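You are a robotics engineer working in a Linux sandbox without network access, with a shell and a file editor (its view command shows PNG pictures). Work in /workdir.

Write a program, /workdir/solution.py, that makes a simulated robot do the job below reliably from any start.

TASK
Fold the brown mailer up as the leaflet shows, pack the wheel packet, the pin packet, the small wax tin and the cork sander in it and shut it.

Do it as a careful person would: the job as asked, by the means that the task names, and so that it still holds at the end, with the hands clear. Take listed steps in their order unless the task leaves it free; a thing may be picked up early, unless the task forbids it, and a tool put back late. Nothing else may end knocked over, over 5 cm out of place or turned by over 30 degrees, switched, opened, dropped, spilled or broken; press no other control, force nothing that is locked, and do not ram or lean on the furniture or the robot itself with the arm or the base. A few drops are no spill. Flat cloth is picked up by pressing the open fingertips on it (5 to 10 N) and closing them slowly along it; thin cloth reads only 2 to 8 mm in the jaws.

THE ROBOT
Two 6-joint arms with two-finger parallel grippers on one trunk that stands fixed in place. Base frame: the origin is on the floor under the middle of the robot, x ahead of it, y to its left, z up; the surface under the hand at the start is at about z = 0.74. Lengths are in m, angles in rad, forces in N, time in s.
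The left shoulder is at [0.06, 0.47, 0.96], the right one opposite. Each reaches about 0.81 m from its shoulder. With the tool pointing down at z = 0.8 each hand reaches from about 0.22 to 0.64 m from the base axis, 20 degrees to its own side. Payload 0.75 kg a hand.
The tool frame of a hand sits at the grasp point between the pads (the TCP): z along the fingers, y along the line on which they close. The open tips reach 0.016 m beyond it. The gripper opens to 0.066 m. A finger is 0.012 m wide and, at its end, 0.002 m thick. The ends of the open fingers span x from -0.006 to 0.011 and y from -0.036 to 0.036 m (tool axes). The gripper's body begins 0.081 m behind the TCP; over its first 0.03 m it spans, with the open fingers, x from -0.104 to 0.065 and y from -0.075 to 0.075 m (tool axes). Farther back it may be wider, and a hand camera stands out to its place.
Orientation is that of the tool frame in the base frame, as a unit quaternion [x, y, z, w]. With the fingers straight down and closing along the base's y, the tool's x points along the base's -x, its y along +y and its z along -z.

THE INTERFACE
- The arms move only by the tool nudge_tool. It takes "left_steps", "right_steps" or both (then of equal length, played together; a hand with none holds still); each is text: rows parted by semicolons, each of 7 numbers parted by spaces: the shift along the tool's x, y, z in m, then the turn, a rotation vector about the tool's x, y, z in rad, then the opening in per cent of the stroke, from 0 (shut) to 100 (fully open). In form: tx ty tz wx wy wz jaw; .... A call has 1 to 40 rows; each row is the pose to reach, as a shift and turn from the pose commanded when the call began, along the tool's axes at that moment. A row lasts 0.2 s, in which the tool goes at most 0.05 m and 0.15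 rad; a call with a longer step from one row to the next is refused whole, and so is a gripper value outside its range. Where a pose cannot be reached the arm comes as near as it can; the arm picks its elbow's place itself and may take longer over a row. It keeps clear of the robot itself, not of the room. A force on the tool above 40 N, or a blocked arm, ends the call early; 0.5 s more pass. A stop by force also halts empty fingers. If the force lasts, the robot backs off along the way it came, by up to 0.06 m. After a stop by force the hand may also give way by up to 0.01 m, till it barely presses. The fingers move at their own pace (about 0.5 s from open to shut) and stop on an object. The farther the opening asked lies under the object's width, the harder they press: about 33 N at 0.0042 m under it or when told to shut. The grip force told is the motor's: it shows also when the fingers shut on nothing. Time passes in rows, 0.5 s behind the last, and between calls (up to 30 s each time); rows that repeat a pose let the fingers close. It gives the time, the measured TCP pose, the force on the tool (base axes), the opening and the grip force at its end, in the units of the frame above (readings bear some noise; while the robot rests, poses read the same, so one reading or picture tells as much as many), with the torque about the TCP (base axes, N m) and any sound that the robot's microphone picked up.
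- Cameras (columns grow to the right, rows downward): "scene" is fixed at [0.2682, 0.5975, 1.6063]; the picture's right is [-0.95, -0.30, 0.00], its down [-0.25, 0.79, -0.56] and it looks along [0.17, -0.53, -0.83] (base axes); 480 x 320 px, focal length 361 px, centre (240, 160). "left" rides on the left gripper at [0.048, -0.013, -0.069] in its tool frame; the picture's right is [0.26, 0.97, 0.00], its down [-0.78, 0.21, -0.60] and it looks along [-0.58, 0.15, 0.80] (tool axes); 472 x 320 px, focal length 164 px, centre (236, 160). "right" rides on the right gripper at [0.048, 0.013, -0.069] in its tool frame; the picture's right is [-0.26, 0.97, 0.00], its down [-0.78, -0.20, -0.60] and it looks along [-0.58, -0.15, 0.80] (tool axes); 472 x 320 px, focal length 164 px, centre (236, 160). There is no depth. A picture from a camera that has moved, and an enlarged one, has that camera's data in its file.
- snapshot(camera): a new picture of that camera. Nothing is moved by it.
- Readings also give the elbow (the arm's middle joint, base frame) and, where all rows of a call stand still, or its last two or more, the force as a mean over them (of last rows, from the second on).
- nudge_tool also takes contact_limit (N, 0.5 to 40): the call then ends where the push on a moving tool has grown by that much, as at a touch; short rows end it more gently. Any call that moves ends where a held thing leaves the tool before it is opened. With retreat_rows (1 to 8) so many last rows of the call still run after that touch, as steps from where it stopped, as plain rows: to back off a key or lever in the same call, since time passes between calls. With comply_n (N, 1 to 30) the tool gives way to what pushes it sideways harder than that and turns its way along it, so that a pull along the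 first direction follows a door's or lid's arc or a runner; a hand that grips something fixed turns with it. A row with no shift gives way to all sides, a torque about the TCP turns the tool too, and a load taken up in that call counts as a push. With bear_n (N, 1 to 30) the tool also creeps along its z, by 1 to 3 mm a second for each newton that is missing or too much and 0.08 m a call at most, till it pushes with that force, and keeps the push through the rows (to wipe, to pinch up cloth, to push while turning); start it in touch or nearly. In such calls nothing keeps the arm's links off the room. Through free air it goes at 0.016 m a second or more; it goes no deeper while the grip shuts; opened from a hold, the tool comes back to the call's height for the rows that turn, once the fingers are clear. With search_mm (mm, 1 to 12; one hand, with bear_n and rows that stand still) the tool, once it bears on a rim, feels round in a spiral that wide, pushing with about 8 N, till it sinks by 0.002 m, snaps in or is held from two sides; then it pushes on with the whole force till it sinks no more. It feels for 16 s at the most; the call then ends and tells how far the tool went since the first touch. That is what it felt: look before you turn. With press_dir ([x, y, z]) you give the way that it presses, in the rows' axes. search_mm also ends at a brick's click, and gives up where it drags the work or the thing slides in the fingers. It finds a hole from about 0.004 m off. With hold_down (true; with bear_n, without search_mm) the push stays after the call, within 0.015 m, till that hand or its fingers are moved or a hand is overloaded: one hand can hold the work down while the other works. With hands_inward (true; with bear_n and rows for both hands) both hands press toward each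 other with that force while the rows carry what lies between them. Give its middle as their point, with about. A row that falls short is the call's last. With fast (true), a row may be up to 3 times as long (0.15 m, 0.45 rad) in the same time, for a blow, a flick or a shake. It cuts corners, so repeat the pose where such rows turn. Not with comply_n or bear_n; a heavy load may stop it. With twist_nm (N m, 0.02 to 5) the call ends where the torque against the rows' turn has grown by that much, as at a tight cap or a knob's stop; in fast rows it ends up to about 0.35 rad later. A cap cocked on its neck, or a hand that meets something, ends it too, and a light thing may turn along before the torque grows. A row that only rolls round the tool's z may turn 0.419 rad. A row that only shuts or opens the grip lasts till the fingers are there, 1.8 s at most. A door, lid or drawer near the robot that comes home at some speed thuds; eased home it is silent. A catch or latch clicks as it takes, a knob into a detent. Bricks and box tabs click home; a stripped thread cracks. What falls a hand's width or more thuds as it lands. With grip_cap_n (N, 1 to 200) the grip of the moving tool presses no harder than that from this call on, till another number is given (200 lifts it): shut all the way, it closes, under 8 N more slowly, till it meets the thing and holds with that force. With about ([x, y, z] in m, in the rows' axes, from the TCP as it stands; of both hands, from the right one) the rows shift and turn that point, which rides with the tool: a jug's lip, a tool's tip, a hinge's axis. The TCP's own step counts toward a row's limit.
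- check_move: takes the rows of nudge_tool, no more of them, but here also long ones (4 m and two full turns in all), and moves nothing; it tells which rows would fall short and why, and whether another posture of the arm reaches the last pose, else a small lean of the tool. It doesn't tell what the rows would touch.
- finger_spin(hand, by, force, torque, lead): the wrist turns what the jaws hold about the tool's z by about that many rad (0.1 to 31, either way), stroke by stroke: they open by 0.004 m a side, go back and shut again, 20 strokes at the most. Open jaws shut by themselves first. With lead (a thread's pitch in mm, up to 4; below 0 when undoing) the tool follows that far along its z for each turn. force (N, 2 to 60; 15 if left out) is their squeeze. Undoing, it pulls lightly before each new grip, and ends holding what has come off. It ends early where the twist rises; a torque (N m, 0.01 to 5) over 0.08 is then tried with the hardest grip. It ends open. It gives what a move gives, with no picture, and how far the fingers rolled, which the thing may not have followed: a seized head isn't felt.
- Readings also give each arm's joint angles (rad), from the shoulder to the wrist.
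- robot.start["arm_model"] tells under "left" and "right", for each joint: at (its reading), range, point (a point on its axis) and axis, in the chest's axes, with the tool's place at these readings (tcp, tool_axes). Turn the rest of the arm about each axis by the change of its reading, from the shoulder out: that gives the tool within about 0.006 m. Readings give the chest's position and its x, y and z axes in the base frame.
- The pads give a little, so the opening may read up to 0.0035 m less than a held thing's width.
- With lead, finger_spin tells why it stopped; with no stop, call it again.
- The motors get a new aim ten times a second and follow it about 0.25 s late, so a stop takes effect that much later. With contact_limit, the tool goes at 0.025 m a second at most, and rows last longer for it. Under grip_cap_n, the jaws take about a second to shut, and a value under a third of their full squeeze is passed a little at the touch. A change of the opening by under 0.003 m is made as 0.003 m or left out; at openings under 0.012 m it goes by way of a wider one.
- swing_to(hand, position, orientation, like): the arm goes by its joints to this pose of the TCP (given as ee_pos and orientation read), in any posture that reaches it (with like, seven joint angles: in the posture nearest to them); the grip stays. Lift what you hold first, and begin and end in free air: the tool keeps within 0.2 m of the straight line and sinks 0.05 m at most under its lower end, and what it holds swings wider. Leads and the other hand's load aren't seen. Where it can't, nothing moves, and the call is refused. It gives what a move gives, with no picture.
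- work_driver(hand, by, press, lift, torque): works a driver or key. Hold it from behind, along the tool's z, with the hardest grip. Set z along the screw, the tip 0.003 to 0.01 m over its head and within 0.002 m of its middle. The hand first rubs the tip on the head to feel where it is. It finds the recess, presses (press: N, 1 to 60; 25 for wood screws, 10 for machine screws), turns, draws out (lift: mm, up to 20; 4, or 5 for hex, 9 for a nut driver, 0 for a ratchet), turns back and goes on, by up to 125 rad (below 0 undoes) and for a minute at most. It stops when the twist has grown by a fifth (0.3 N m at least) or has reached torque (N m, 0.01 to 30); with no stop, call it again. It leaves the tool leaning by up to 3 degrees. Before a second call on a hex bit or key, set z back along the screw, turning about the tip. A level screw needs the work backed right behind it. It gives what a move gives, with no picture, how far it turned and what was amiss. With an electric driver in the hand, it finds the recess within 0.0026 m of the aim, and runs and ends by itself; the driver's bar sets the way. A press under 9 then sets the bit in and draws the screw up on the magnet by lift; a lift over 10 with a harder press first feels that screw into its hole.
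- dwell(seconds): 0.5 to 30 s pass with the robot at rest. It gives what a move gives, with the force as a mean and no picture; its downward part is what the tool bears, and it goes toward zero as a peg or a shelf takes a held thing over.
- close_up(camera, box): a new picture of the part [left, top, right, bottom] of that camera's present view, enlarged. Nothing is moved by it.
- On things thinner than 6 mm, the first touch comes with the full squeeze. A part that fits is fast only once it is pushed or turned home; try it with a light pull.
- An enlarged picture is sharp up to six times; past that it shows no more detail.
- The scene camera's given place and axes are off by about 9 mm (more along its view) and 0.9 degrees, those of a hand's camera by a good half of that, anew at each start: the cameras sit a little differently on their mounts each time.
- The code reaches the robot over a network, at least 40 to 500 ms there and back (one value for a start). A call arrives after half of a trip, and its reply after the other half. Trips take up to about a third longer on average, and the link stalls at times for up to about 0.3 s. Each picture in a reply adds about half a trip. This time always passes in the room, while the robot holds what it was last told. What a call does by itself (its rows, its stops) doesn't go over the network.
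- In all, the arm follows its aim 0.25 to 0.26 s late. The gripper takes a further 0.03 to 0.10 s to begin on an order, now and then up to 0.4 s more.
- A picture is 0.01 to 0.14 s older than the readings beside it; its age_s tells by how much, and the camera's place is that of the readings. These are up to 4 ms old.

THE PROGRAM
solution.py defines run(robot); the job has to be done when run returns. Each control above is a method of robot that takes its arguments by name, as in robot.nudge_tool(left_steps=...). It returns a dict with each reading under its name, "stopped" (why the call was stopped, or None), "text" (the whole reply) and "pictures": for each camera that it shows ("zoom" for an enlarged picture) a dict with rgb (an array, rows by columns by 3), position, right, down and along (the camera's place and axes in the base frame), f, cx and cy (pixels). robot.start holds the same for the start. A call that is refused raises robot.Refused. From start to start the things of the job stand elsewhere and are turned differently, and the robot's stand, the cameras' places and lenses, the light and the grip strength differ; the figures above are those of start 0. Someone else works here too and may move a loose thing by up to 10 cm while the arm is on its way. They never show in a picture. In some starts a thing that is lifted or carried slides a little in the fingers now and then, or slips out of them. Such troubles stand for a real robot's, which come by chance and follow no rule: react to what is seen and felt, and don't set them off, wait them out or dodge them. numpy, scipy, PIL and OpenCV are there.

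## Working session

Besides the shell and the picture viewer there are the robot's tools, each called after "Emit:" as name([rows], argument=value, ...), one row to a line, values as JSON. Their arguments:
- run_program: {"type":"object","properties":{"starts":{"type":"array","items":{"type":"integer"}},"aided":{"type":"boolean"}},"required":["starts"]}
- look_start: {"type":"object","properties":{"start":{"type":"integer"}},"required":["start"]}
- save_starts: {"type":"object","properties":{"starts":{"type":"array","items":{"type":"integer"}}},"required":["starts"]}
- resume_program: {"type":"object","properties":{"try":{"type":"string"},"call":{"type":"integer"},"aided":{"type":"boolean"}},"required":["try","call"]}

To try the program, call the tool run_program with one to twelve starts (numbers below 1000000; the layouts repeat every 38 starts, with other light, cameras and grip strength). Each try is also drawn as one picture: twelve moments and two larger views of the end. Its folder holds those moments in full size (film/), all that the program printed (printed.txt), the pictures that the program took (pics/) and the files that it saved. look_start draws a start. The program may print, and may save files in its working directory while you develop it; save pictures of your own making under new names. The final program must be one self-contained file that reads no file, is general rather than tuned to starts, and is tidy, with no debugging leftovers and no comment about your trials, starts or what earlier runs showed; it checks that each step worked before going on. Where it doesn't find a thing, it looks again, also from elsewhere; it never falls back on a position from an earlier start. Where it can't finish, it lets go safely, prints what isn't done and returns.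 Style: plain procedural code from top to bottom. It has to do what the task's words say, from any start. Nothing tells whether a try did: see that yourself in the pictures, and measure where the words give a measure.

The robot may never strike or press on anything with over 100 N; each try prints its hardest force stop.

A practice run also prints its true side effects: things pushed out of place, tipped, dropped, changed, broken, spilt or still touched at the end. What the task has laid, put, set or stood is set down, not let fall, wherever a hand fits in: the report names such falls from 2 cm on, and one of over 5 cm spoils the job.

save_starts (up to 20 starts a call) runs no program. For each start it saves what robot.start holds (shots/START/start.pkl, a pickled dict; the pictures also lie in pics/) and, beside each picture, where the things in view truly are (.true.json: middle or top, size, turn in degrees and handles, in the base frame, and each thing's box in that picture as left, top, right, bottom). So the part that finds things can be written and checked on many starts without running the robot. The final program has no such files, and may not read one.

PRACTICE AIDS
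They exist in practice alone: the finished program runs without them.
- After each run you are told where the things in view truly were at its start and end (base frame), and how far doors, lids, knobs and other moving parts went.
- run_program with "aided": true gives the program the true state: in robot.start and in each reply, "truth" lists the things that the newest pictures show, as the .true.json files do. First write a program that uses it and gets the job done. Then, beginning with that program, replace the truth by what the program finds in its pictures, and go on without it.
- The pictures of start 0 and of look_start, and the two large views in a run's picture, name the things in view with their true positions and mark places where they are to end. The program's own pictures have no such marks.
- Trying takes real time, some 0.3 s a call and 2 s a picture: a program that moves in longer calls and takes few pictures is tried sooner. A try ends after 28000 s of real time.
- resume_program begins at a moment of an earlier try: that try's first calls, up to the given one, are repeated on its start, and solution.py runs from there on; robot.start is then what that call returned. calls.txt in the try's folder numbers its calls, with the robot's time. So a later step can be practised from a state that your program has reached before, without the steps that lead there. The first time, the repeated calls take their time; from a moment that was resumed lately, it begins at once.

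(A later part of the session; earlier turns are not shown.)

```bash
cd /workdir; cat src/sight.py src/goods.py; cat dev/lid.py
```

```text
# ---------------------------------------------------------------- fitting the mailer to pictures

def as_view(h, picture):
    """A hand picture with what the fit needs: how far each pixel is card (+) or table (-), and the arm's readings."""
    rgb = picture['rgb'].astype(np.float32)
    soft = cv2.GaussianBlur(rgb, (0, 0), 0.9)
    if S[h]['gap'] > 0.06:  # the open fingers fill the lower corners, and they are grey
        fingers = np.vstack([soft[200:, :150].reshape(-1, 3), soft[200:, -150:].reshape(-1, 3)]) + 4
        fingers = fingers[fingers[:, 1] >= min(29, np.percentile(fingers[:, 1], 70))]
        S[h]['casts'].append(np.median(fingers / fingers[:, 1:2], axis=0))
    cast = np.median(S[h]['casts'], axis=0).astype(np.float32)
    rgb, soft = rgb / cast, soft / cast
    tone = np.log((soft[..., 0] + 10) / (soft[..., 1] + 10))
    card = np.sign(tone) * np.clip((np.abs(tone) - 0.05) / 0.07, 0, 1)
    _, labels, stats, _ = cv2.connectedComponentsWithStats(np.uint8(card < -0.5))
    table = np.zeros(card.shape, np.uint8)
    green = np.uint8((card < -0.5) & (stats[labels, cv2.CC_STAT_AREA] > 700))
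    if green.any():
        cv2.fillConvexPoly(table, cv2.convexHull(cv2.findNonZero(green)), 1)
    table = cv2.dilate(table, np.ones((11, 11)))
    p, R = pose_of(h, S[h]['q'])
    view = dict(h=h, q=S[h]['q'].copy(), f=picture['f'], middle=np.array([picture['cx'], picture['cy']]) - 0.5,
                at=R.T @ (picture['position'] - p), axes=R.T @ np.column_stack([picture[k] for k in ('right', 'down', 'along')]),
                rgb=cv2.GaussianBlur(rgb, (0, 0), 0.6), contrast=cv2.GaussianBlur(rgb[..., 0] - rgb[..., 1], (0, 0), 0.7))
    at, axes = camera(view)
    rows, columns = np.indices(card.shape)
    rays = np.dstack([columns - view['middle'][0], rows - view['middle'][1], 0 * rows + view['f']]) / view['f']
    ahead = at[0] + rays @ axes[0] * (TABLE - at[2]) / np.minimum(rays @ axes[2], -0.01)
    card *= table * ((ahead > S['edge']) | (card < 0))  # the floor is as brown as the card
    return dict(view, table=table, card=card, rays=rays, shade=np.log(view['rgb'].mean(2) + 10))


def camera(view):
    """The true place and axes of the camera that took the view."""
    a = S[view['h']]
    p, R = pose_of(view['h'], view['q'] + a['off'])
    return p + R @ (view['at'] + a['mount'][:3]), R @ rotv(a['mount'][3:]) @ view['axes']


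def pixels(view, X):
    return view['middle'] + view['f'] * X[..., :2] / np.maximum(X[..., 2:], 0.01)


def sample(image, at, order=1):
    return map_coordinates(image, [at[..., 1], at[..., 0]], order=order)


def bare(views, X):
    """Which of the points X show the bare table in some view."""
    cameras = [camera(view) for view in views]
    return np.any([sample(view['card'], pixels(view, (X - at) @ axes)) < -0.5 for view, (at, axes) in zip(views, cameras)], axis=0)


def placed():
    """Each panel's axes (for mm) and origin in the base frame."""
    c, B = box_frame()
    return [(B @ M / 1000, c + B @ t / 1000) for M, t in fold(BOX).values()]


OUTLINES = [np.array([(u, v, CARD / 2) for u, v in panel[3]]) for panel in PANELS.values()]


def render(view, panels, shrink=1):
    """Which panel (from 1 on) each pixel shows if the mailer is as believed, and the panels' mean shades."""
    at, axes = camera(view)
    card, shade, rays = (view[key][::shrink, ::shrink] for key in ('card', 'shade', 'rays'))
    shown, nearness = np.zeros(card.shape, np.uint8), np.zeros(card.shape)
    for k, (outline, (M, t)) in enumerate(zip(OUTLINES, panels)):
        X, normal = (outline @ M.T + t - at) @ axes, M[:, 2] @ axes
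        if X[:, 2].min() < 0.02:
            X = np.linspace(X, np.roll(X, -1, 0), 20, axis=1).reshape(-1, 3)
            X = X[X[:, 2] > 0.02]
        if len(X) > 2:
            inside = np.nonzero(cv2.fillPoly(0 * shown, [np.int32(pixels(view, X) / shrink * 16)], 1, shift=4))
            near = np.clip(rays[inside] @ normal / (X[0] @ normal + 1e-12), 1 / X[:, 2].max(), 1 / X[:, 2].min())
            shown[inside] = np.where(near > nearness[inside], k + 1, shown[inside])
            nearness[inside] = np.maximum(near, nearness[inside])
    which, size = shown[card > 0.5], len(OUTLINES) + 1
    return shown, np.bincount(which, shade[card > 0.5], size) / np.maximum(np.bincount(which, minlength=size), 1)


def overlap(views):
    """Card less table under the believed mailer, in pixels; card counts little where it isn't of its panel's shade."""
    panels, total = placed(), 0
    for view in views:
        shown, means = render(view, panels, 2)
        card, shade = (view[key][::2, ::2][shown > 0] for key in ('card', 'shade'))
        odd = np.clip((np.abs(shade - means[shown[shown > 0]]) - 0.05) / 0.2, 0, 1)
        total += 4 * float(np.minimum(card, card * (1 - 0.8 * odd)).sum())
    return total


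def climb(views, free, rounds=4):
    """Change the free values, each (store, key, step), by ever smaller steps while the overlap grows."""
    best = overlap(views)
    for scale in 0.5 ** np.arange(rounds):
        for _ in range(12):
            before = best
            for store, key, step in free:
                for way in (1, -1):
                    store[key] += way * step * scale
                    score = overlap(views)
                    if score > best + 8:
                        best = score
                        break
                    store[key] -= way * step * scale
            if best == before:
                break
    return best


def rim_points():
    """Points along every panel's rim, with the panel's number and the rim's direction."""
    rows = []
    for k, outline in enumerate(OUTLINES):
        for a, b in zip(outline, np.roll(outline, -1, 0)):
            n = int(np.linalg.norm(b - a) / 4)
            points = [a + (b - a) * (i + 0.5) / n for i in range(n)]
            rows += [(k, *p, *unit(b - a)) for p in points if abs(p[0]) < 213 or abs(p[1]) < 16]
    rows = np.array(rows)
    return rows[:, 0].astype(int), rows[:, 1:4], rows[:, 4:]


RIM_PANEL, RIM, RIM_WAY = rim_points()


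def rim_pixels(view, panels, which, points):
    at, axes = camera(view)
    M, t = (np.array(part)[which] for part in zip(*panels))
    return pixels(view, (np.einsum('nij,nj->ni', M, points) + t - at) @ axes)


def match_edges(view, reach):
    """Pair the rim points that should show with the steps within reach: from card to table, or from light card to dark."""
    panels = placed()
    shown, means = render(view, panels)
    at = rim_pixels(view, panels, RIM_PANEL, RIM)
    along = rim_pixels(view, panels, RIM_PANEL, RIM + RIM_WAY) - at
    length = np.linalg.norm(along, axis=1) + 1e-9
    normal = along[:, ::-1] * [1, -1] / length[:, None]
    a, a2, b, b2 = (sample(shown, at + normal * s, 0) for s in (2, 4, -2, -4))
    free_a, free_b = a + a2 == 0, b + b2 == 0
    facing = np.array([UP] + [M[:, 2] * 1000 for M, _ in panels])
    inner = (a == a2) & (b == b2) & ~free_a & ~free_b & ((a == RIM_PANEL + 1) | (b == RIM_PANEL + 1))
    inner &= (np.abs(means[a] - means[b]) > 0.15) & ((facing[a] * facing[b]).sum(1) < 0.9)
    normal[np.where(inner, means[a] > means[b], free_b)] *= -1
    keep = (inner | (free_a != free_b)) & (np.abs(at - view['middle']) < view['middle'] - 3).all(1) & (length < 8)
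    which, points, at, normal, inner, length = (x[keep] for x in (RIM_PANEL, RIM, at, normal, inner, length))
    outward = ((rim_pixels(view, panels, which, points + UP) - at) * normal).sum(1)
    points = points + (np.sign(outward) * ~inner)[:, None] * UP * CARD / 2
    at = rim_pixels(view, panels, which, points)
    s = np.arange(-reach - 2.5, reach + 2.6, 0.5)
    ray = at[:, None] + normal[:, None] * s[:, None]
    signal, card = np.where(inner[:, None], 80 * sample(view['shade'], ray), sample(view['contrast'], ray)), sample(view['card'], ray)
    drop = signal[:, 4:-6] - signal[:, 6:-4]
    step = drop * ((card[:, :-10] > 0.3) & (card[:, 10:] * np.where(inner, 1, -1)[:, None] > 0.3))
    peak = (step * (1 - 0.3 * np.abs(s[5:-5]) / reach)).argmax(1)
    top = step[np.arange(len(peak)), peak]
    near = np.clip(drop - 0.6 * top[:, None], 0, None) * (np.abs(np.arange(drop.shape[1]) - peak[:, None]) < 5)
    shift = near @ s[5:-5] / (near.sum(1) + 1e-9)
    found = top > 3
    seen, inside, outside = found & (np.abs(shift) < 2), card[:, len(s) // 2 - 7], card[:, len(s) // 2 + 7]
    return dict(which=which[found], points=points[found], normal=normal[found], goal=(at + normal * shift[:, None])[found],
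                weight=(np.minimum(1, 2 * length) * np.where(inner, 0.5, 1))[found], seen=which[seen],
                wrong=which[(inside < -0.5) | (outside > 0.5) & ~seen & (~inner | (inside > 0.5))])


def refine(views, free, reaches=(8, 5, 3, 2)):
    """Fit the free values, each (store, key, spread), to the edges in the views."""
    moved = np.zeros(len(free))
    for reach in reaches:
        edges = [match_edges(view, reach) for view in views]

        def misses():
            panels = placed()
            return np.concatenate([((rim_pixels(view, panels, e['which'], e['points']) - e['goal']) * e['normal']).sum(1)
                                   for view, e in zip(views, edges)])

        miss, J = misses(), []
        for store, key, s in free:
            store[key] += s * 1e-3
            J.append((misses() - miss) * 1e3)
            store[key] -= s * 1e-3
        J, change = np.array(J).T, np.zeros(len(free))
        for _ in range(6):
            scale = max(0.6, reach / 4)
            weight = np.concatenate([e['weight'] for e in edges]) / (scale ** 2 + (miss + J @ change) ** 2) / 4
            H = J.T @ (J * weight[:, None]) + np.eye(len(free))
            change = -np.linalg.solve(H, J.T @ (weight * miss) + moved)
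        moved += change
        for (store, key, s), d in zip(free, change):
            store[key] += d * s


def agreement(views):
    """How many rim points lie on an edge that is seen, and how many where the picture says otherwise."""
    edges = [match_edges(view, 2) for view in views]
    return sum(len(e['seen']) for e in edges), sum(len(e['wrong']) for e in edges)


# ---------------------------------------------------------------- finding the goods

GOODS = {'small wax tin': (40, 40, 17), 'pin packet': (56, 22, 18), 'wheel packet': (52, 36, 18), 'cork sander': (48, 26, 18)}
THINGS = {}  # for each that has been found: the middle of its top face, and its heading
BOARD = 0.016


def plan(views, name, X, grain):
    """The views laid onto the level grid X: the direction of edges (doubled, as complex numbers) and the thing's colour."""
    edges, colour, count = 0, 0, 0
    for view in views:
        at, axes = camera(view)
        px = pixels(view, (X - at) @ axes).astype(np.float32)
        rgb = cv2.remap(view['rgb'], px[..., 0], px[..., 1], cv2.INTER_LINEAR)
        shown = cv2.erode(cv2.remap(view['table'], px[..., 0], px[..., 1], cv2.INTER_NEAREST), np.ones((3, 3)))
        down, across = np.gradient(np.sqrt(rgb), grain, axis=(0, 1))
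        slope = across + 1j * down
        edges = edges + shown * (slope ** 2).sum(2) / ((np.abs(slope) ** 2).sum(2) + 0.3 ** 2)
        r, g, b = np.log(rgb + 10).transpose(2, 0, 1)
        like = {'wheel packet': b - g, 'pin packet': r - g - np.abs(g - b)}.get(name, np.minimum(g - b, 2 * (r - g) + 0.1))
        colour, count = colour + shown * np.clip(like / 0.3, 0, 1), count + shown
    count = np.maximum(count, len(views) / 2)
    return edges / count, np.float32(colour / count)


def match_thing(views, name, middle, radius, yaws, grain):
    """The best match of the thing's top face in the level plane through middle: its score, place and heading."""
    steps = np.arange(-radius - 34, radius + 34.1, grain) / 1000
    X = middle + np.stack(np.broadcast_arrays(steps[None], steps[:, None], 0), -1)
    edges, colour = plan(views, name, X, grain)
    allowed = (np.abs(X - middle).max(-1) <= radius / 1000) & (X[..., 0] < 0.6)
    length, width, _ = GOODS[name]
    grid = np.arange(-int(34 / grain), int(34 / grain) + 1) * grain
    best = 0, middle, yaws[0]
    for yaw in yaws if length != width else [0]:
        z = (grid[None] + 1j * grid[:, None]) * np.exp(-1j * np.radians(yaw))
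        a, b = np.abs(z.real) - length / 2, np.abs(z.imag) - width / 2
        out, normal = (np.abs(z) - 18.5, z ** 2 / (np.abs(z) ** 2 + 1e-9)) if length == width else (np.maximum(a, b), np.sign(a - b))
        normal = normal * np.exp(2j * np.radians(yaw))
        score = np.clip(cv2.filter2D(colour, -1, (out < -3) / (out < -3).sum()) / 0.35, 0, 1) * allowed
        for side in ((a > b) & (z.real > 0), (a > b) & (z.real < 0), (a <= b) & (z.imag > 0), (a <= b) & (z.imag < 0)):
            rim = side * np.exp(-(out / max(1, grain)) ** 2)
            kernel = rim * normal / rim.sum()
            fit = sum(cv2.filter2D(np.float32(part(edges)), -1, part(kernel)) for part in (np.real, np.imag))
            score = score * np.clip(fit + 0.05, 0, 1) ** 0.25
        if score.max() > best[0]:
            best = score.max(), X[np.unravel_index(score.argmax(), score.shape)], yaw
    return best




def across(a, b, z, sign):
    """The hand pointing along z with its fingertips over a and at b."""
    d = a - b
    d = d - UP * (d @ z) / z[2]
    return b + d / 2, frame(z, sign * d), min(100, np.linalg.norm(d) / 0.00066)


def twist_pose(su, e, sign, loose=0):
    """One finger in front of the lid, the other behind the wing."""
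    wing = 'wing' + 'LR'[su > 0]
    angles = {'back': 90, wing: e}
    a = on_face('lid', (su * np.interp(e, [0, 40], [64, 55]), 185), angles, -10 - loose)
    b = on_face(wing, (su * 116, 186), angles, np.interp(e, [0, 90], [13, 3]) + loose)
    return across(a, b, tl((-su * 0.5, 1), 24), sign)


def wing_pose(su, e, sign):
    """One finger behind the lid, the other outside the wing."""
    wing = 'wing' + 'LR'[su > 0]
    angles = {'back': 90, wing: e}
    off = 8 * np.cos(np.radians(e / 2))
    a = on_face('lid', (su * 56, 190), angles, off)
    b = on_face(wing, (su * 112, 190), angles, off)
    return across(a, b, unit(D(-su * np.interp(e, [40, 110], [0.25, 0.45]), -np.interp(e, [40, 150], [0.24, 0]), -1)), sign)


def fold_wing(su, signs, peak=172, h='left'):
    t = 'LR'[su > 0]
    P, R, j = twist_pose(su, 0, signs[0], 10)
    out = D(su * .09, 0, 0)
    via(h, P + out + UP * .03, R, j, su * 170); go(h, P + out * .5, learn=True); go(h, P, step=.015, learn=True); rep('straddle')
    S['angles']['wing' + t] = np.nan
    for a, b in ((0, 51), (55, 116)):
        follow(h, [twist_pose(su, e, signs[0]) for e in range(a, b, 5)]); rep('twist')
    pic(0)
    follow(h, [twist_pose(su, e, signs[0], 3) for e in range(100, 39, -10)]); rep('back')
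    S['angles']['wing' + t] = 55
    away(h, UP * .045 + D(0, -.015, 0)); away(h, D(su * .08, 0, 0))
    P, R, j = wing_pose(su, 35, signs[1])
    out = D(su * .02, .025, 0)
    swing(h, P + out + D(su * .08, 0, .03), R, j); go(h, P + out, learn=True); go(h, P, step=.01, learn=True); rep('outside')
    S['angles']['wing' + t] = np.nan
    for a, b in ((40, 111), (115, peak + 1)):
        follow(h, [wing_pose(su, e, signs[1]) for e in range(a, b, 3)]); rep('wrap')
    pic(0)
    follow(h, [wing_pose(su, e, signs[1]) for e in range(160, 59, -10)])
    away(h, D(su * .05, .03, .03)); rep('off'); S['angles']['wing' + t] = 88


def flap_pose(lid, flap, tilt, sign, r=30, wide=0):
    """One fingertip on the flap, the other on the lid or behind it."""
    angles = {'back': 90, 'lid': lid, 'flap': flap}
    b = on_face('flap', (0, 224.3 + r), angles, 0.5)
    R = frame(tl((0, 1), tilt), D(0, -sign, 0))
    back, normal = -sign * R[:, 1], D(0, np.cos(np.radians(lid)), np.sin(np.radians(lid)))
    gap = min(0.056, (on_face('lid', (0, 200), angles, 0.5) - b) @ normal / (back @ normal) + np.interp(flap, [40, 95], [0.02, 0]))
    return b + back * (gap - wide / 1000) / 2, R, min(100, (gap + wide / 1000) / 0.00066)


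def crease_pose(lid, flap, sign, gap=0):
    """The fingers along the flap, their tips near its crease."""
    P, R, _ = panel_pose(('flap', (0, 238), (0, -1), sign), {'back': 90, 'lid': lid, 'flap': flap})
    return P, R, gap / 0.66


FLAP = np.array([(0, 0), (-6, 20), (-14, 60), (-16, 112)])
WRAPF = np.array([(-3, 35, -18), (4, 60, -20), (14, 85, -24), (20, 105, -18), (24, 127, -3), (28, 127, 1)])


def shut(sign, h='left'):
    P, R, j = crease_pose(0, 0, sign, 60)
    swing(h, P + D(-.16, -.01, .03), R, j); go(h, P + D(-.06, 0, 0), learn=True); go(h, P, step=.01, learn=True); rep('astride')
    S['angles'].update(lid=np.nan)
    grip(h, 0); rep('gripped')
    follow(h, [crease_pose(*r, sign) for r in stages(FLAP, 10)]); look('flap', 0)
    grip(h, 30)
    follow(h, [crease_pose(l, f, sign, 24) for l, f in stages(np.array([(-16, 112), (-3, 55)]), 10)]); rep('back')
    away(h, -aim(h)[1][:, 2] * .06); look('off', 0)
    P, R, j = flap_pose(*WRAPF[0], sign)
    swing(h, P + D(0, -.03, .07), upright(R), j); go(h, P - R[:, 2] * .03, R, learn=True); go(h, P, step=.01); rep('on')
    for k in range(5): follow(h, [flap_pose(*r, sign) for r in stages(WRAPF[k:k + 2], 6)]); rep('wrap')
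    pic(0)
    park(); rep('parked')
    T = np.array([(28, 127, 1), (52, 127, 25), (62, 124, 32), (71, 116, 36)])
    for k in range(3): follow(h, [flap_pose(*r, sign) for r in stages(T[k:k + 2], 6)]); rep('closing')
    pic(0)
    follow(h, [flap_pose(71, 116, 36, sign, wide=w) for w in (8, 16, 24, 30)]); look('released', 0)
```

```bash
cd /workdir; cat src/dbg.py src/mk.py src/mock.py; cat dev/s.sh dev/o.sh dev/py.sh dev/sub.py dev/rl.py
```

```text
# ---- development only ----
import pickle, sys, copy
np.set_printoptions(precision=1, suppress=True, linewidth=200)
LOG=[]; TR={}; SEEN=[]; LAST={}; N=[0]; VIEWS=[]
OUT=open('out.txt','w')
_print=print
def print(*a):
    OUT.write(' '.join(str(x) for x in a)+'\n'); OUT.flush()
    if str(a[0]).startswith(('Trouble','Not','The mailer')): _print(*a)
SHORT={'front wall':'front','back wall':'back','lid':'lid','tuck flap':'flap'}
for _s,_t in(('left','L'),('right','R')):
    SHORT.update({_s+' outer wall':'outer'+_t,_s+' wall top':'top'+_t,_s+' inner wall':'inner'+_t,_s+' front ear':'earF'+_t,_s+' back ear':'earB'+_t,_s+' lid wing':'wing'+_t})
def _truth(r):
    if 'truth' in r:
        SEEN.clear()
        for t in r['truth']:
            n=t['name'].replace('brown mailer ',''); n=SHORT.get(n,n); TR[n]=t; SEEN.append(n)
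def chain():
    f=sys._getframe(2); o=[]
    while f and f.f_code.co_name not in('attempt','run'):
        if f.f_code.co_name[0]!='_' and f.f_code.co_name not in('call','play','<listcomp>','<genexpr>'): o.append(f.f_code.co_name)
        f=f.f_back
    return o[::-1]
def boxerr():
    m=TR.get('brown mailer')
    if not m or 'brown mailer' not in SEEN: return ''
    d=(np.array(m['centre'])-W(0,0,1.5))@box_frame()[1]*1000
    return '| box %.0f %.0f %.0f y%.0f t%d'%(*d,(m['yaw']-BOX['yaw']+180)%360-180,m['tilt'])
def changed():
    o=[]
    for n in SEEN:
        if 'now' in TR[n]:
            if abs(TR[n]['now']-LAST.get(n,0))>1.5: o.append('%s=%.0f'%(n,TR[n]['now'])); LAST[n]=TR[n]['now']
        elif n in GOODS:
            c=np.array(TR[n]['centre'])
            if n in LAST and abs(c-LAST[n]).max()>.003: o.append('%s=%s y%.0f t%d'%(n,np.round((c-W(0,0,0))@box_frame()[1]*1000),TR[n]['yaw'],TR[n]['tilt'])); LAST[n]=c
            LAST.setdefault(n,c)
    return ' '.join(o)
_call0=call
def call(name,**args):
    r=_call0(name,**args); _truth(r); N[0]+=1; c=chain()
    if name=='nudge_tool' or name=='swing_to':
        h=args.get('hand') or ('left' if 'left_steps' in args else 'right'); ch=changed()
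        extra=' '.join([l for l in r['text'].split('\n') if l.startswith('heard')]+([r['stopped'][:110]] if r['stopped'] else [])+([r['text'][r['text'].index('out of reach'):][50:150]] if 'out of reach' in r['text'] else []))
        if ch or extra or not ('travel' in c or 'land' in c or 'settle' in c):
            print('  #%d'%N[0],'>'.join(c[1:] or c),h[0],(tip(h)-W(0,0,0))@box_frame()[1]*1000,'F%d,%d,%d'%tuple(S[h]['f']@box_frame()[1]),'g%.1f'%(S[h]['gap']*1000),boxerr(),ch,extra)
    return r
_as_view0=as_view
def as_view(h,picture):
    v=_as_view0(h,picture); v['n']=N[0]
    VIEWS.append(dict(n=N[0],h=h,q=v['q'],gap=S[h]['gap'],chain=chain(),picture={k:x for k,x in picture.items() if k!='rgb'},png=cv2.imencode('.png',picture['rgb'])[1],truth={k:TR[k] for k in SEEN},box=dict(BOX),things=dict(THINGS)))
    return v
STATES={}
def _keep(tag):
    STATES[N[0]]=dict(tag=tag,LOCKED=set(LOCKED),BOX=dict(BOX),THINGS=dict(THINGS),S={k:(copy.deepcopy(v) if k in SIDE else v) for k,v in S.items() if k!='robot'})
_fit0=fit_mailer
def fit_mailer(views,loose):
    e=dict(BOX); ok=_fit0(views,loose); LOG.append(dict(views=[v['n'] for v in views],loose=loose,expected=e,got=dict(BOX),ok=ok))
    bad=' '.join('%s=%.0f(%.0f)'%(n,BOX[n],TR[n]['now']) if n in SEEN else '%s=%.0f'%(n,BOX[n]) for n in CREASES if (n in loose and len(loose)<8) or (n in SEEN and abs(BOX[n]-TR[n]['now'])>5))
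    print('#%d LOOK'%N[0],'ok' if ok else 'BAD',agreement(views),'%.3f %.3f %.1f'%(BOX['x'],BOX['y'],BOX['yaw']),boxerr(),bad); _keep('look')
    return ok
_match0=match_thing
def match_thing(views,name,middle,radius,yaws,grain):
    r=_match0(views,name,middle,radius,yaws,grain); t=TR.get(name)
    print('#%d MATCH'%N[0],name,len(views),radius,'%.2f'%r[0],r[1]*1000,'%.0f'%r[2],*(['err',(r[1]-t['centre'])*1000-[0,0,9],'%.0f'%((r[2]-t['yaw']+90)%180-90)] if t else []))
    return r
_attempt0=attempt
def attempt(step,*args):
    print('#%d STEP'%N[0],step.__name__,*args); _keep('step'); return _attempt0(step,*args)
_cal0=calibrate
def calibrate():
    _cal0(); print('#%d CAL'%N[0],'%.3f %.3f %.1f'%(BOX['x'],BOX['y'],BOX['yaw']),boxerr(),*[np.degrees(S[h]['off']) for h in SIDE])
FINE={}
_play0=play
def play(h,rows,**o):
    n=next((FINE[c] for c in chain() if c in FINE),0) if 'bear_n' not in o and 'travel' not in chain() else 0
    if not n: return _play0(h,rows,**o)
    return all(_play0(h,rows[i:i+n],**o) for i in range(0,len(rows),n))
def save(): pickle.dump(dict(fits=LOG,views=VIEWS,states=STATES,cal={h:{k:S[h][k] for k in('off','mount','casts')} for h in SIDE}),open('log.pkl','wb'))
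_run0=run; _steps0=steps
RESUME=None; FIRST=0; UPTO=99
def steps(): return _steps0()[FIRST:UPTO]
def run(robot):
    global calibrate,begin
    if RESUME:
        def begin(robot):
            S.update(robot=robot); st=pickle.loads(RESUME); N[0]=st['n']
            for k,v in st['S'].items(): S[k]=v
            BOX.update(st['BOX']); THINGS.update(st['THINGS']); LOCKED.update(st.get('LOCKED',()))
        def calibrate(): pass
    try: _run0(robot)
    finally: save()
"""mk.py [final] | [upto=N] [run=R start=S call=N first=K]  -> solution.py"""
import sys,pickle,glob,py_compile
o=dict(a.split('=') if '=' in a else (a,1) for a in sys.argv[1:])
src=''.join(open('/workdir/src/%s.py'%f).read() for f in 'head kin arm model sight goods roam work pack lid main'.split())
if 'final' not in o:
    src+=open('/workdir/src/dbg.py').read()
    if 'upto' in o: src+='UPTO=%s\n'%o['upto']
    if 'run' in o:
        d=glob.glob('/workdir/runs/%03d_start%s'%(int(o['run']),o.get('start','*')))[0]; L=pickle.load(open(d+'/log.pkl','rb'))['states']
        n=int(o['call']); st=dict(L[n],n=n)
        src+='FIRST=%s\nRESUME=%r\n'%(o['first'],pickle.dumps(st,2))
    if 'fine' in o: src+='FINE=%r\n'%{k.split(':')[0]:int(k.split(':')[1]) for k in o['fine'].split(',')}
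    if 'extra' in o: src+=open(o['extra']).read()
open('/workdir/solution.py','w').write(src); py_compile.compile('/workdir/solution.py',doraise=True)
"""ideal robot, no vision: python3 src/mock.py STARTS"""
import sys,os,pickle,json,time,numpy as np
from scipy.spatial.transform import Rotation as Rot
sys.path.insert(0,'/workdir/dev')
from clear import hand
from functools import lru_cache
from matplotlib_free import inside_dist
@lru_cache(None)
def cloud(gap):
    H=hand(gap); H={k:(v[v[:,2]<-28] if k[0]=='f' else v) for k,v in H.items()}
    H={k:v[np.unique(np.round(v/7).astype(int),axis=0,return_index=True)[1]] for k,v in H.items()}
    return np.concatenate(list(H.values())),np.concatenate([[k]*len(v) for k,v in H.items()])
def where():
    f=sys._getframe(); o=[]
    while f:
        if f.f_code.co_filename.endswith('solution.py') and f.f_code.co_name not in('run','play','call','attempt','follow','<listcomp>'): o.append(f.f_code.co_name)
        f=f.f_back
    return o[::-1]
def local(fn,key):
    f=sys._getframe()
    while f:
        if f.f_code.co_name==fn: return f.f_locals[key]
        f=f.f_back
def hits(G,P,R,gap,lim=5):
    c,B=G['box_frame'](); X,nm=cloud(int(gap/4)*4); X=X@(B.T@R).T+B.T@(P-c)*1000; out={}
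    if X[:,2].min()>290: return {}
    for n,(Rn,t) in G['fold'](G['BOX']).items():
        L=(X-t)@Rn; i=np.where(np.abs(L[:,2]-1.5)<1.5+lim)[0]
        if not len(i): continue
        d=np.hypot(inside_dist(n,G['PANELS'][n][3],L[i,:2]),np.maximum(np.abs(L[i,2]-1.5)-2.5,0))
        if d.min()<lim: out[nm[i[d.argmin()]]+'/'+n]=round(float(d.min()))
    return out
class Refused(Exception): pass
class Robot:
    Refused=Refused
    def __init__(s,st):
        s.start=pickle.load(open(f'/workdir/shots/{st}/start.pkl','rb')); s.th={}
        for c in ['scene','left','right']:
            for t in json.load(open(f'/workdir/shots/{st}/pics/000_{c}.true.json'))['things']: s.th[t['name']]=t
        s.a={h:[np.array(s.start[h+'_ee_pos']),Rot.from_quat(s.start[h+'_orientation']).as_matrix(),100] for h in('left','right')}
        s.t=0; s.n=0; s.said=set(); s.pics=0
    def rep(s,**k):
        s.n+=1; G=s.G; r={'stopped':None,'text':'heard: click, click' if 'press_tabs' in where() else '','t':s.t,'pictures':{}}
        for h,(p,R,j) in s.a.items():
            q=G['joints'](h,p,R); q=np.zeros(6) if q is None else q; P=local('land','P')
            gap=max(j*.00066,(local('pinch','thickness') or local('move_thing','width') or 2)/1000)
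            if 'pinch_roll' in where() and 'grip' in where(): gap=.06
            r.update({h+'_ee_pos':list(p),h+'_orientation':list(Rot.from_matrix(R).as_quat()),h+"_ft_force":[0,0,20*(P is not None and G['S'][h]['want'] is not None and local('land','z') is not None and local('land','z')<.001) if 'land' in where() and 'z' in landlocals() else 0],h+'_finger_gap':gap,h+'_joint angles':list(np.insert(q,2,0))})
        r.update(k); return r
    def nudge_tool(s,left_steps=None,right_steps=None,**o):
        G=s.G; w=where()
        for h,st in(('left',left_steps),('right',right_steps)):
            if not st: continue
            rows=np.array([[float(x) for x in r.split()] for r in st.split(';')]); assert len(rows)<=40
            p0,R0,_=s.a[h]; p,R=p0,R0; q0=G['joints'](h,p,R); bad=set(); near={}; other='left' if h=='right' else 'right'; O,ro=G['balls'](other,G['S'][other]['q'],G['S'][other]['jaw'])
            for r in rows:
                p1=p0+R0@r[:3]; R1=R0@Rot.from_rotvec(r[3:6]).as_matrix()
                assert np.linalg.norm(p1-p)<.0501 and Rot.from_matrix(R.T@R1).magnitude()<.1501 and 0<=r[6]<=100
                p,R=p1,R1; q=G['joints'](h,p,R)
                if q is None: bad.add('reach'); continue
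                if q[4]<.22: bad.add('singular')
                if q[4]>2.15 or abs(q[3])>3 or abs(q[5])>3 or q[1]>1.2 or q[2]>3.05 or q[1]<-1.8: bad.add('limit')
                if q0 is not None and abs(q-q0).max()>.4: bad.add('jump')
                q0=q; TP,TR=G['pose_of'](h,q+G['S'][h]['off'])
                for c in [(-.11,.02,-.125),(-.11,-.02,-.125),(-.1,.02,-.097),(-.1,-.02,-.097),(.065,0,-.08),(.02,.075,-.074),(.02,-.075,-.074),(-.018,.075,-.074),(-.018,-.075,-.074),(0,.04,-.2),(0,-.04,-.2),(.04,0,-.2),(-.04,0,-.2)]:
                    x=TP+TR@c
                    if x[2]<.744: bad.add('table')
                    if x[2]<.845 and x[0]<.185: bad.add('platform')
                    if x[0]-.3*(x[2]-.74)>.6: bad.add('leaflet')
                X,rr=G['balls'](h,q,r[6]*.66)
                if (np.linalg.norm(X[:,None]-O,axis=2)-ro-rr[:,None]).min()<.015: bad.add('otherarm')
                if os.environ.get('HIT') and not {'carry','grip','lead'}&set(w):
                    for k,v in hits(G,TP+TR@[.0025,0,.016],TR,r[6]*.66).items(): near[k]=min(v,near.get(k,9))
            if near: bad.add(' '.join('%s=%d'%k for k in near.items()))
            key=('>'.join(w),tuple(sorted(bad)))
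            if bad and key not in s.said: s.said.add(key); print('  ',s.n+1,h,key[0],*bad,np.round(p,2),q if q is None else np.round(q,1))
            s.a[h]=[p,R,rows[-1,6]]; s.t+=.2*len(rows)+.8
        return s.rep()
    def swing_to(s,hand,position,orientation,**o):
        s.a[hand][:2]=np.array(position),Rot.from_quat(orientation).as_matrix(); return s.rep()
    def dwell(s,seconds): s.t+=seconds; return s.rep()
    def snapshot(s,camera): s.pics+=1; return s.rep(pictures={camera:s.start['pictures'][camera]})
def landlocals():
    f=sys._getframe()
    while f.f_code.co_name!='land': f=f.f_back
    return f.f_locals
if __name__=='__main__':
    os.makedirs('/tmp/mock',exist_ok=True); os.chdir('/tmp/mock')
    for st in sys.argv[1:]:
        r=Robot(int(st)); G=r.G={}; exec(compile(open('/workdir/solution.py').read(),'/workdir/solution.py','exec'),G); t0=time.time()
        if 'brown mailer' not in r.th or any(n not in r.th for n in G['GOODS']): print('no truth',st); continue
        def cal():
            m=r.th['brown mailer']; G['BOX'].update(x=m['centre'][0],y=m['centre'][1],yaw=m['yaw']); G['park']('right')
            T=np.clip(G['W'](0,30,0),[.33,.14,0],[.4,.26,1]); n=len(G['survey']('left',T,G['ROUND']['left'])); G['park']('left'); k=len(G['survey']('right',T-[0,.1,0],G['ROUND']['right'])); G['park']('right')
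            if n<10 or k<6: print('   cal views',n,k)
        where_is={n:(np.array(r.th[n]['centre'])+[0,0,.009],r.th[n]['yaw']) for n in G['GOODS']}
        def match(views,name,middle,radius,yaws,grain):
            p,y=where_is[name]; return (.7 if abs(p-middle)[:2].max()*1000<=radius else 0),np.array([*p[:2],middle[2]]),y
        mv=G['move_thing']
        def move(h,name,*a):
            k=mv(h,name,*a); where_is[name]=G['THINGS'][name]; return k
        move.__code__=move.__code__.replace(co_name='move')
        fg=G['finger']
        G.update(calibrate=cal,as_view=lambda h,p:{},fit_mailer=lambda v,l:True,match_thing=match,move_thing=move,bare_share=lambda v,m,r_:float(m[1]>.08),
                 finger=lambda h,w:np.array([0,0,.743 if w@G['D'](1,0,0)>0 else .74 if local('heights','angle')<0 else .7407]),_print=lambda *a:print('  ',*a))
        if 'LOG' not in G: G['print']=lambda *a:print('  ',*a)
        G['run'](r); print('ok',st,r.n,'calls',r.pics,'pics',round(r.t),'s',round(time.time()-t0),'cpu')
# summary of a run: steps, looks, troubles
for d in /workdir/runs/$(printf %03d $1)_start${2:-*}; do echo "== $d"; grep -v '^  #' $d/out.txt | grep -v "${3:-MATCH}" | sed -E 's/np.float64//g; s/ +/ /g' | cut -c1-${W:-170}; done
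# o.sh RUN START [from-call] [to-call] [grep -v pattern]
f=$(ls -d /workdir/runs/$(printf %03d $1)_start$2)/out.txt
awk -v a=${3:-0} -v b=${4:-99999} '{ if (match($0,/#[0-9]+/)) n=substr($0,RSTART+1,RLENGTH-1)+0; if (n>=a && n<=b) print }' $f | grep -v "${5:-heights\|>pinch>}" | sed -E 's/>go>follow//; s/np.float64//g; s/ +/ /g; s/\[ /[/; s/stopped in row [0-9]+ \([a-z ]+\): //' | cut -c1-${W:-150}
cd /workdir/dev; PYTHONPATH=/workdir/dev:$PYTHONPATH python3 "$@"
def sub(f,a,b):
    s=open('/workdir/src/'+f).read(); assert s.count(a)==1,(f,a,s.count(a)); open('/workdir/src/'+f,'w').write(s.replace(a,b))
"""offline harness for src: load(run,start) -> L ; view(n)"""
import sys,pickle,glob,numpy as np,cv2
src=''.join(open('/workdir/src/%s.py'%f).read() for f in 'head kin arm model sight goods roam work pack lid main'.split())
exec(compile(src,'src','exec'),globals())
np.set_printoptions(precision=2,suppress=True,linewidth=200)
SHORT={'front wall':'front','back wall':'back','lid':'lid','tuck flap':'flap'}
L={}
def load(run,st):
    S['edge']=.1
    L.clear(); L.update(pickle.load(open(glob.glob('/workdir/runs/%03d_start%s'%(run,st))[0]+'/log.pkl','rb')))
    for h in SIDE: S[h]=dict(off=L['cal'][h]['off'].copy(),mount=L['cal'][h]['mount'].copy(),casts=list(L['cal'][h]['casts']))
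    L['v']={v['n']:v for v in L['views']}
    return L
def view(n):
    v=L['v'][n]; h=v['h']; S[h]['q']=v['q']; S[h]['gap']=0
    o=as_view(h,dict(v['picture'],rgb=cv2.imdecode(v['png'],1))); o['n']=n; o['raw']=cv2.imdecode(v['png'],1); return o
def state(n):
    s=L['states'][n]; BOX.update(s['BOX']); THINGS.clear(); THINGS.update(s['THINGS']); LOCKED.clear(); LOCKED.update(s.get('LOCKED',()))
    import copy
    for k,v in s['S'].items(): S[k]=copy.deepcopy(v)
def draw(v,k=2,mode='rgb',text=''):
    im=np.uint8(np.clip(v['rgb']*150/np.percentile(v['rgb'],75),0,255)) if mode=='rgb' else np.uint8(np.dstack([np.clip(v['card'],0,1)*200,np.clip(-v['card'],0,1)*140,v['table']*50]))
    im=cv2.resize(im,None,fx=k,fy=k,interpolation=cv2.INTER_CUBIC); at,axes=camera(v)
    for o,(M,t) in zip(OUTLINES,placed()):
        X=(o@M.T+t-at)@axes
        if X[:,2].min()>.02: cv2.polylines(im,[np.int32(((pixels(v,X)+.5)*k-.5)*16)],True,(255,255,0),1,cv2.LINE_AA,4)
    cv2.putText(im,'%s %s'%(v['n'],text),(4,16),0,.55,(255,255,255),1); return im
def sheet(ims,cols=2):
    ims=list(ims)+[ims[0]*0]*(-len(ims)%cols)
    cv2.imwrite('/tmp/v.png',np.vstack([np.hstack(ims[i:i+cols]) for i in range(0,len(ims),cols)])[...,::-1])
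```

```bash
cd /workdir; W=170 dev/o.sh 73 28 1010 1060; ls runs | tail -8; ls runs/073_start28
```

```text
 #1010 approach l [1.1 56.4 182.4] F-4,-7,-1 g40.0 | box -0 0 -0 y0 t0 
 #1011 pinch>grip l [1.7 56.2 182.5] F-4,-6,0 g1.8 | box -0 0 -0 y0 t0 
 #1012 pinch>grip l [1.7 56.3 182.5] F-5,-6,0 g1.8 | box -0 0 1 y0 t0 
 #1013 lead l [3.5 74.9 164.6] F-3,-4,4 g1.9 | box -0 0 -0 y-1 t0 cork sander=[ 32. -16. 12.] y-87 t0 flap=110 lid=-11 
 #1014 grip l [3.7 75.6 165.6] F-2,-4,4 g20.2 | box -0 0 -0 y-1 t0 flap=94 lid=-8 
 #1015 follow l [1.7 54.2 181.3] F0,0,-4 g24.2 | box -0 0 -0 y-1 t0 flap=54 lid=-1 
 #1016 away l [-0.6 6.8 216. ] F4,3,-1 g24.2 | box -0 0 -0 y-1 t0 
#1022 LOOK ok (1077, 20) 0.410 0.234 -448.3 | box -1 -1 -0 y-1 t0 lid=-1(-1) flap=52(54)
#1022 STEP shut_lid
 #1024 tuck_flap>approach l [-1. 78.2 220. ] F6,12,1 g38.0 | box -1 -1 -0 y-1 t0 
 #1025 tuck_flap>approach l [-0.1 68. 191. ] F5,10,0 g38.0 | box -1 -1 -0 y-1 t0 
 #1026 tuck_flap>follow l [0.3 15.8 141.1] F-1,0,1 g27.4 | box -1 -1 -0 y-1 t0 flap=126 lid=16 wingR=96 back=91 the held thing left the tool; the commanded pose is now th
 #1027 tuck_flap>follow l [1.1 17.9 147.3] F0,-2,1 g26.6 | box -1 -1 -0 y0 t0 flap=120 wingR=94 lid=14 the held thing left the tool; the commanded pose is now the measure
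 #1028 tuck_flap>follow l [1.6 17.5 147.9] F-1,-2,1 g26.8 | box -1 -1 -0 y0 t0 the held thing left the tool; the commanded pose is now the measured one
 #1029 tuck_flap>follow l [2. 16.8 148. ] F0,0,2 g27.6 | box -1 -1 -0 y0 t0 flap=117 the held thing left the tool; the commanded pose is now the measured one
 #1030 tuck_flap>park>away r [87.8 -16.7 69.6] F-8,5,-4 g50.2 | box 4 -5 -0 y1 t0 wheel packet=[-25. -24. 12.] y-86 t0 pin packet=[-24. 23. 12.] y-86 t0 small wax tin=[38
 #1033 tuck_flap>follow l [3. -34.4 78.1] F0,1,3 g64.9 | box 3 -1 -0 y0 t0 wheel packet=[-27. -20. 12.] y-86 t0 pin packet=[-27. 27. 12.] y-86 t0 small wax tin=[38. 24. 1
 #1034 tuck_flap>away l [2.5 -37.9 144.9] F-1,0,-3 g64.6 | box 3 -25 -0 y0 t0 wheel packet=[-28. -44. 12.] y-87 t0 pin packet=[-26. 3. 12.] y-87 t0 small wax tin=[37. 0. 
 #1035 look>gaze>travel l [-24.8 -87.6 178.5] F0,0,-3 g64.6 | box 3 -25 -0 y0 t0 flap=73 
#1040 LOOK ok (849, 46) 0.384 0.230 -448.0 | box -1 1 -0 y0 t0 lid=30(28) flap=71(73)
 #1050 tuck_flap>hold_down>bear r [82.9 -24.3 62.9] F7,-5,13 g36.6 | box -3 2 -0 y0 t0 wheel packet=[-35. -17. 12.] y-86 t0 pin packet=[-33. 30. 12.] y-86 t0 
 #1051 tuck_flap>hold_down>look>gaze>travel l [-24.6 -122.7 223.8] F1,1,-2 g64.6 | box -4 2 -0 y1 t0 cork sander=[ 31. -14. 12.] y-87 t0 
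 #1054 tuck_flap>hold_down>look>gaze>travel l [-168.6 18.4 220.7] F0,-5,-1 g64.6 | box -4 3 -0 y1 t0 small wax tin=[31. 27. 12.] y136 t0 
#1056 LOOK ok (899, 49) 0.386 0.234 -447.3 | box -0 1 -0 y0 t0 
 #1058 tuck_flap>approach l [0.7 77.5 218.8] F3,5,2 g38.6 | box -1 1 -0 y0 t0 
 #1059 tuck_flap>approach l [-1.1 67.9 191.6] F4,8,0 g38.6 | box -1 1 -0 y0 t0 
 #1060 tuck_flap>follow l [1.5 5.9 137.5] F1,-1,8 g28.4 | box 2 11 -0 y-5 t0 wheel packet=[-31. -8. 12.] y-90 t0 pin packet=[-25. 40. 12.] y-90 t0 small wax tin=[39. 31. 
067_start28
068_start28
069_start28
069_start36
070_start28
071_start28
072_start28
073_start28
calls.txt
film
film.png
log.pkl
out.txt
pics
printed.txt
solution.py
```

```bash
cd /workdir; ls runs/062_start36 runs/063_start36; tail -40 runs/062_start36/out.txt | cut -c1-200; echo; tail -20 runs/063_start36/out.txt | cut -c1-200
```

```text
runs/062_start36:
calls.txt
film
film.png
log.pkl
out.txt
pics
printed.txt
solution.py

runs/063_start36:
calls.txt
film
film.png
log.pkl
out.txt
pics
printed.txt
solution.py
#14 held r [ 83.1 -24.3  61. ] F [ 5. -3. 12.] g38.2 | box [ 3. -1.  1.] -94.0 0 back=90 flap=-1 front=90 innerR=86 lid=1 outerR=90 topL=92 topR=94 wingL=94 wingR=94
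#18 astride l [ -0.1  56.  182.1] F [-3. -6. -1.] g60.1 | box [-1.  1.  1.] -94.0 0 back=90 flap=-1 front=90 innerR=86 lid=1 outerR=90 topL=92 topR=94 wingL=94 wingR=94
#20 gripped l [  0.2  56.3 182.1] F [-2. -2.  1.] g2.0 | box [-1.  1.  1.] -94.0 0 back=90 flap=-1 front=90 innerR=86 lid=1 outerR=90 topL=92 topR=94 wingL=94 wingR=94
#22 flap l [  5.6  72.4 165.1] F [-2. -5.  5.] g2.1 | box [-2.  2.  1.] -94.0 0 back=87 flap=108 front=90 innerR=86 lid=-10 outerR=90 topL=92 topR=94 wingL=94 wingR=94
#24 back l [ -0.5  51.3 176.8] F [-0. -0. -3.] g24.4 | box [-2.  2.  1.] -94.0 0 back=88 flap=54 front=90 innerR=86 outerR=90 topL=92 topR=94 wingL=94 wingR=94
#26 off l [ -0.8   4.4 212.2] F [ 3.  5. -1.] g24.4 | box [-2.  2.  1.] -94.0 0 back=89 flap=54 front=90 innerR=86 outerR=90 topL=92 topR=94 wingL=94 wingR=94
#29 on l [  0.2  66.4 190.6] F [ 5. 11.  2.] g38.4 | box [-2.  2.  1.] -94.0 0 back=89 flap=54 front=90 innerR=86 outerR=90 topL=92 topR=94 wingL=94 wingR=94
#30 wrap l [  1.2  43.  179.3] F [ 4. 10.  2.] g41.3 | box [-2.  2.  1.] -94.0 0 back=90 flap=59 front=90 innerR=86 lid=3 outerR=90 topL=92 topR=94 wingL=94 wingR=94
#31 wrap l [  1.3  19.8 156.9] F [0. 3. 5.] g44.5 | box [-2.  2.  1.] -94.0 0 back=91 flap=80 front=90 innerR=86 lid=10 outerR=90 topL=92 topR=94 wingL=94 wingR=94
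#32 wrap l [  1.5  14.  149.1] F [3. 8. 5.] g40.0 | box [-2.  2.  1.] -94.0 0 back=91 flap=92 front=90 innerR=86 lid=16 outerR=90 topL=92 topR=94 wingL=94 wingR=94
#33 wrap l [  2.1  10.4 140.5] F [3. 5. 5.] g29.1 | box [-2.  2.  1.] -94.0 0 back=91 flap=116 front=90 innerR=86 lid=22 outerR=90 topL=92 topR=94 wingL=94 wingR=94
#34 wrap l [  2.2   5.4 134. ] F [5. 8. 2.] g29.7 | box [-2.  2.  1.] -94.0 0 back=91 flap=120 front=90 innerR=86 lid=26 outerR=90 topL=92 topR=94 wingL=94 wingR=94
#39 parked l [  2.4   3.7 134.9] F [2. 2. 2.] g29.5 | box [-2.  1.  1.] -94.0 0 back=91 flap=119 front=90 innerR=86 lid=26 outerR=90 topL=92 topR=93 wingL=94 wingR=94
#40 closing l [  0.7 -18.1 106.4] F [2. 3. 2.] g30.0 | box [-5.  6.  1.] -93.0 0 back=91 flap=118 front=90 innerR=86 lid=52 outerR=90 topL=92 topR=93 wingL=94 wingR=94
#41 closing l [  0.2 -25.8  90.5] F [0. 1. 4.] g32.8 | box [-7. 10.  1.] -93.0 0 earFL=90 flap=104 front=90 innerR=86 lid=64 outerR=90 topL=92 topR=93 wingL=94 wingR=94
#42 closing l [  0.5 -30.2  77.5] F [0. 2. 4.] g36.3 | box [-8.  9.  1.] -93.0 0 earFL=90 flap=102 front=89 innerR=86 lid=72 outerR=90 topL=92 topR=93 wingL=94 wingR=94
#45 released l [ -1.  -41.7  68.5] F [0. 3. 3.] g65.9 | box [-8.  4.  1.] -93.0 0 earFL=90 flap=102 front=89 innerR=86 lid=71 outerR=90 topL=92 topR=93 wingL=94 wingR=94

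#6 free l [  4.2 -47.8 135.8] F [-1. -0. -3.] g65.9 | box [ 0. -1.  1.] -93.0 0 earFL=90 flap=102 front=89 innerR=86 lid=71 outerR=90 topL=92 topR=93 wingL=94 wingR=94
#9 down l [  1.3 -38.1  66.5] F [2. 1. 4.] g40.0 | box [-0.  1.  1.] -93.0 0 back=91 earFL=90 flap=93 front=89 innerR=86 lid=86 topL=92 topR=93 wingL=94 wingR=94
#11 pressed l [  0.4 -36.6  56.9] F [-1. -2. 11.] g39.9 | box [-0.  2.  1.] -94.0 0 back=91 earFL=90 flap=88 front=89 innerR=86 lid=92 topL=92 topR=93 wingL=94 wingR=94
#14 off l [ -0.2 -38.9 128.6] F [ 1. -0.  2.] g40.0 | box [-1.  1.  1.] -94.0 0 back=91 earFL=90 flap=88 front=89 innerR=86 lid=92 topL=92 topR=93 wingL=94 wingR=94
#16 later l [ -1.  -40.1 125.8] F [-0. -1.  1.] g40.0 | box [-1.  1.  1.] -94.0 0 back=91 earFL=90 flap=88 front=89 innerR=86 lid=92 topL=92 topR=93 wingL=94 wingR=94
```

```bash
cd /workdir; grep -h -o "stopped in row.*" runs/0[4-7]*/out.txt | sed -E 's/[0-9.]+/N/g' | cut -c1-140 | sort | uniq -c | sort -rn | head; grep -h "#102[6-9]" runs/073_start28/out.txt | grep -o "stopped in row.*" | cut -c1-80; sed -n 1024,1028p runs/073_start28/calls.txt | cut -c1-300
```

```text
     21 stopped in row N (left hand): the held thing left the tool; the commanded pose is now the measured one
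      6 stopped in row N (left hand): the force on the tool passed its limit at N N (the readings are from after the stop); the commanded pose is no
      4 stopped in row N (left hand): the force on the tool passed its limit at N N (the readings are from after the 
      4 stopped in row N (left hand): the arm was blocked; the commanded pose is now the measured one
      1 stopped in row N (right hand): the arm was blocked (hand on something outside); the commanded pose is now the measured one
      1 stopped in row N (right hand): the arm was blocked (hand on something outside); the commanded pose is now the 
stopped in row 26 (left hand): the held thing left the tool; the commanded pose 
stopped in row 10 (left hand): the held thing left the tool; the commanded pose 
stopped in row 8 (left hand): the held thing left the tool; the commanded pose i
stopped in row 8 (left hand): the held thing left the tool; the commanded pose i
1024 1893.0 s nudge_tool
1025 1894.4 s nudge_tool
1026 1900.3 s nudge_tool
1027 1903.0 s nudge_tool
1028 1905.5 s nudge_tool
```

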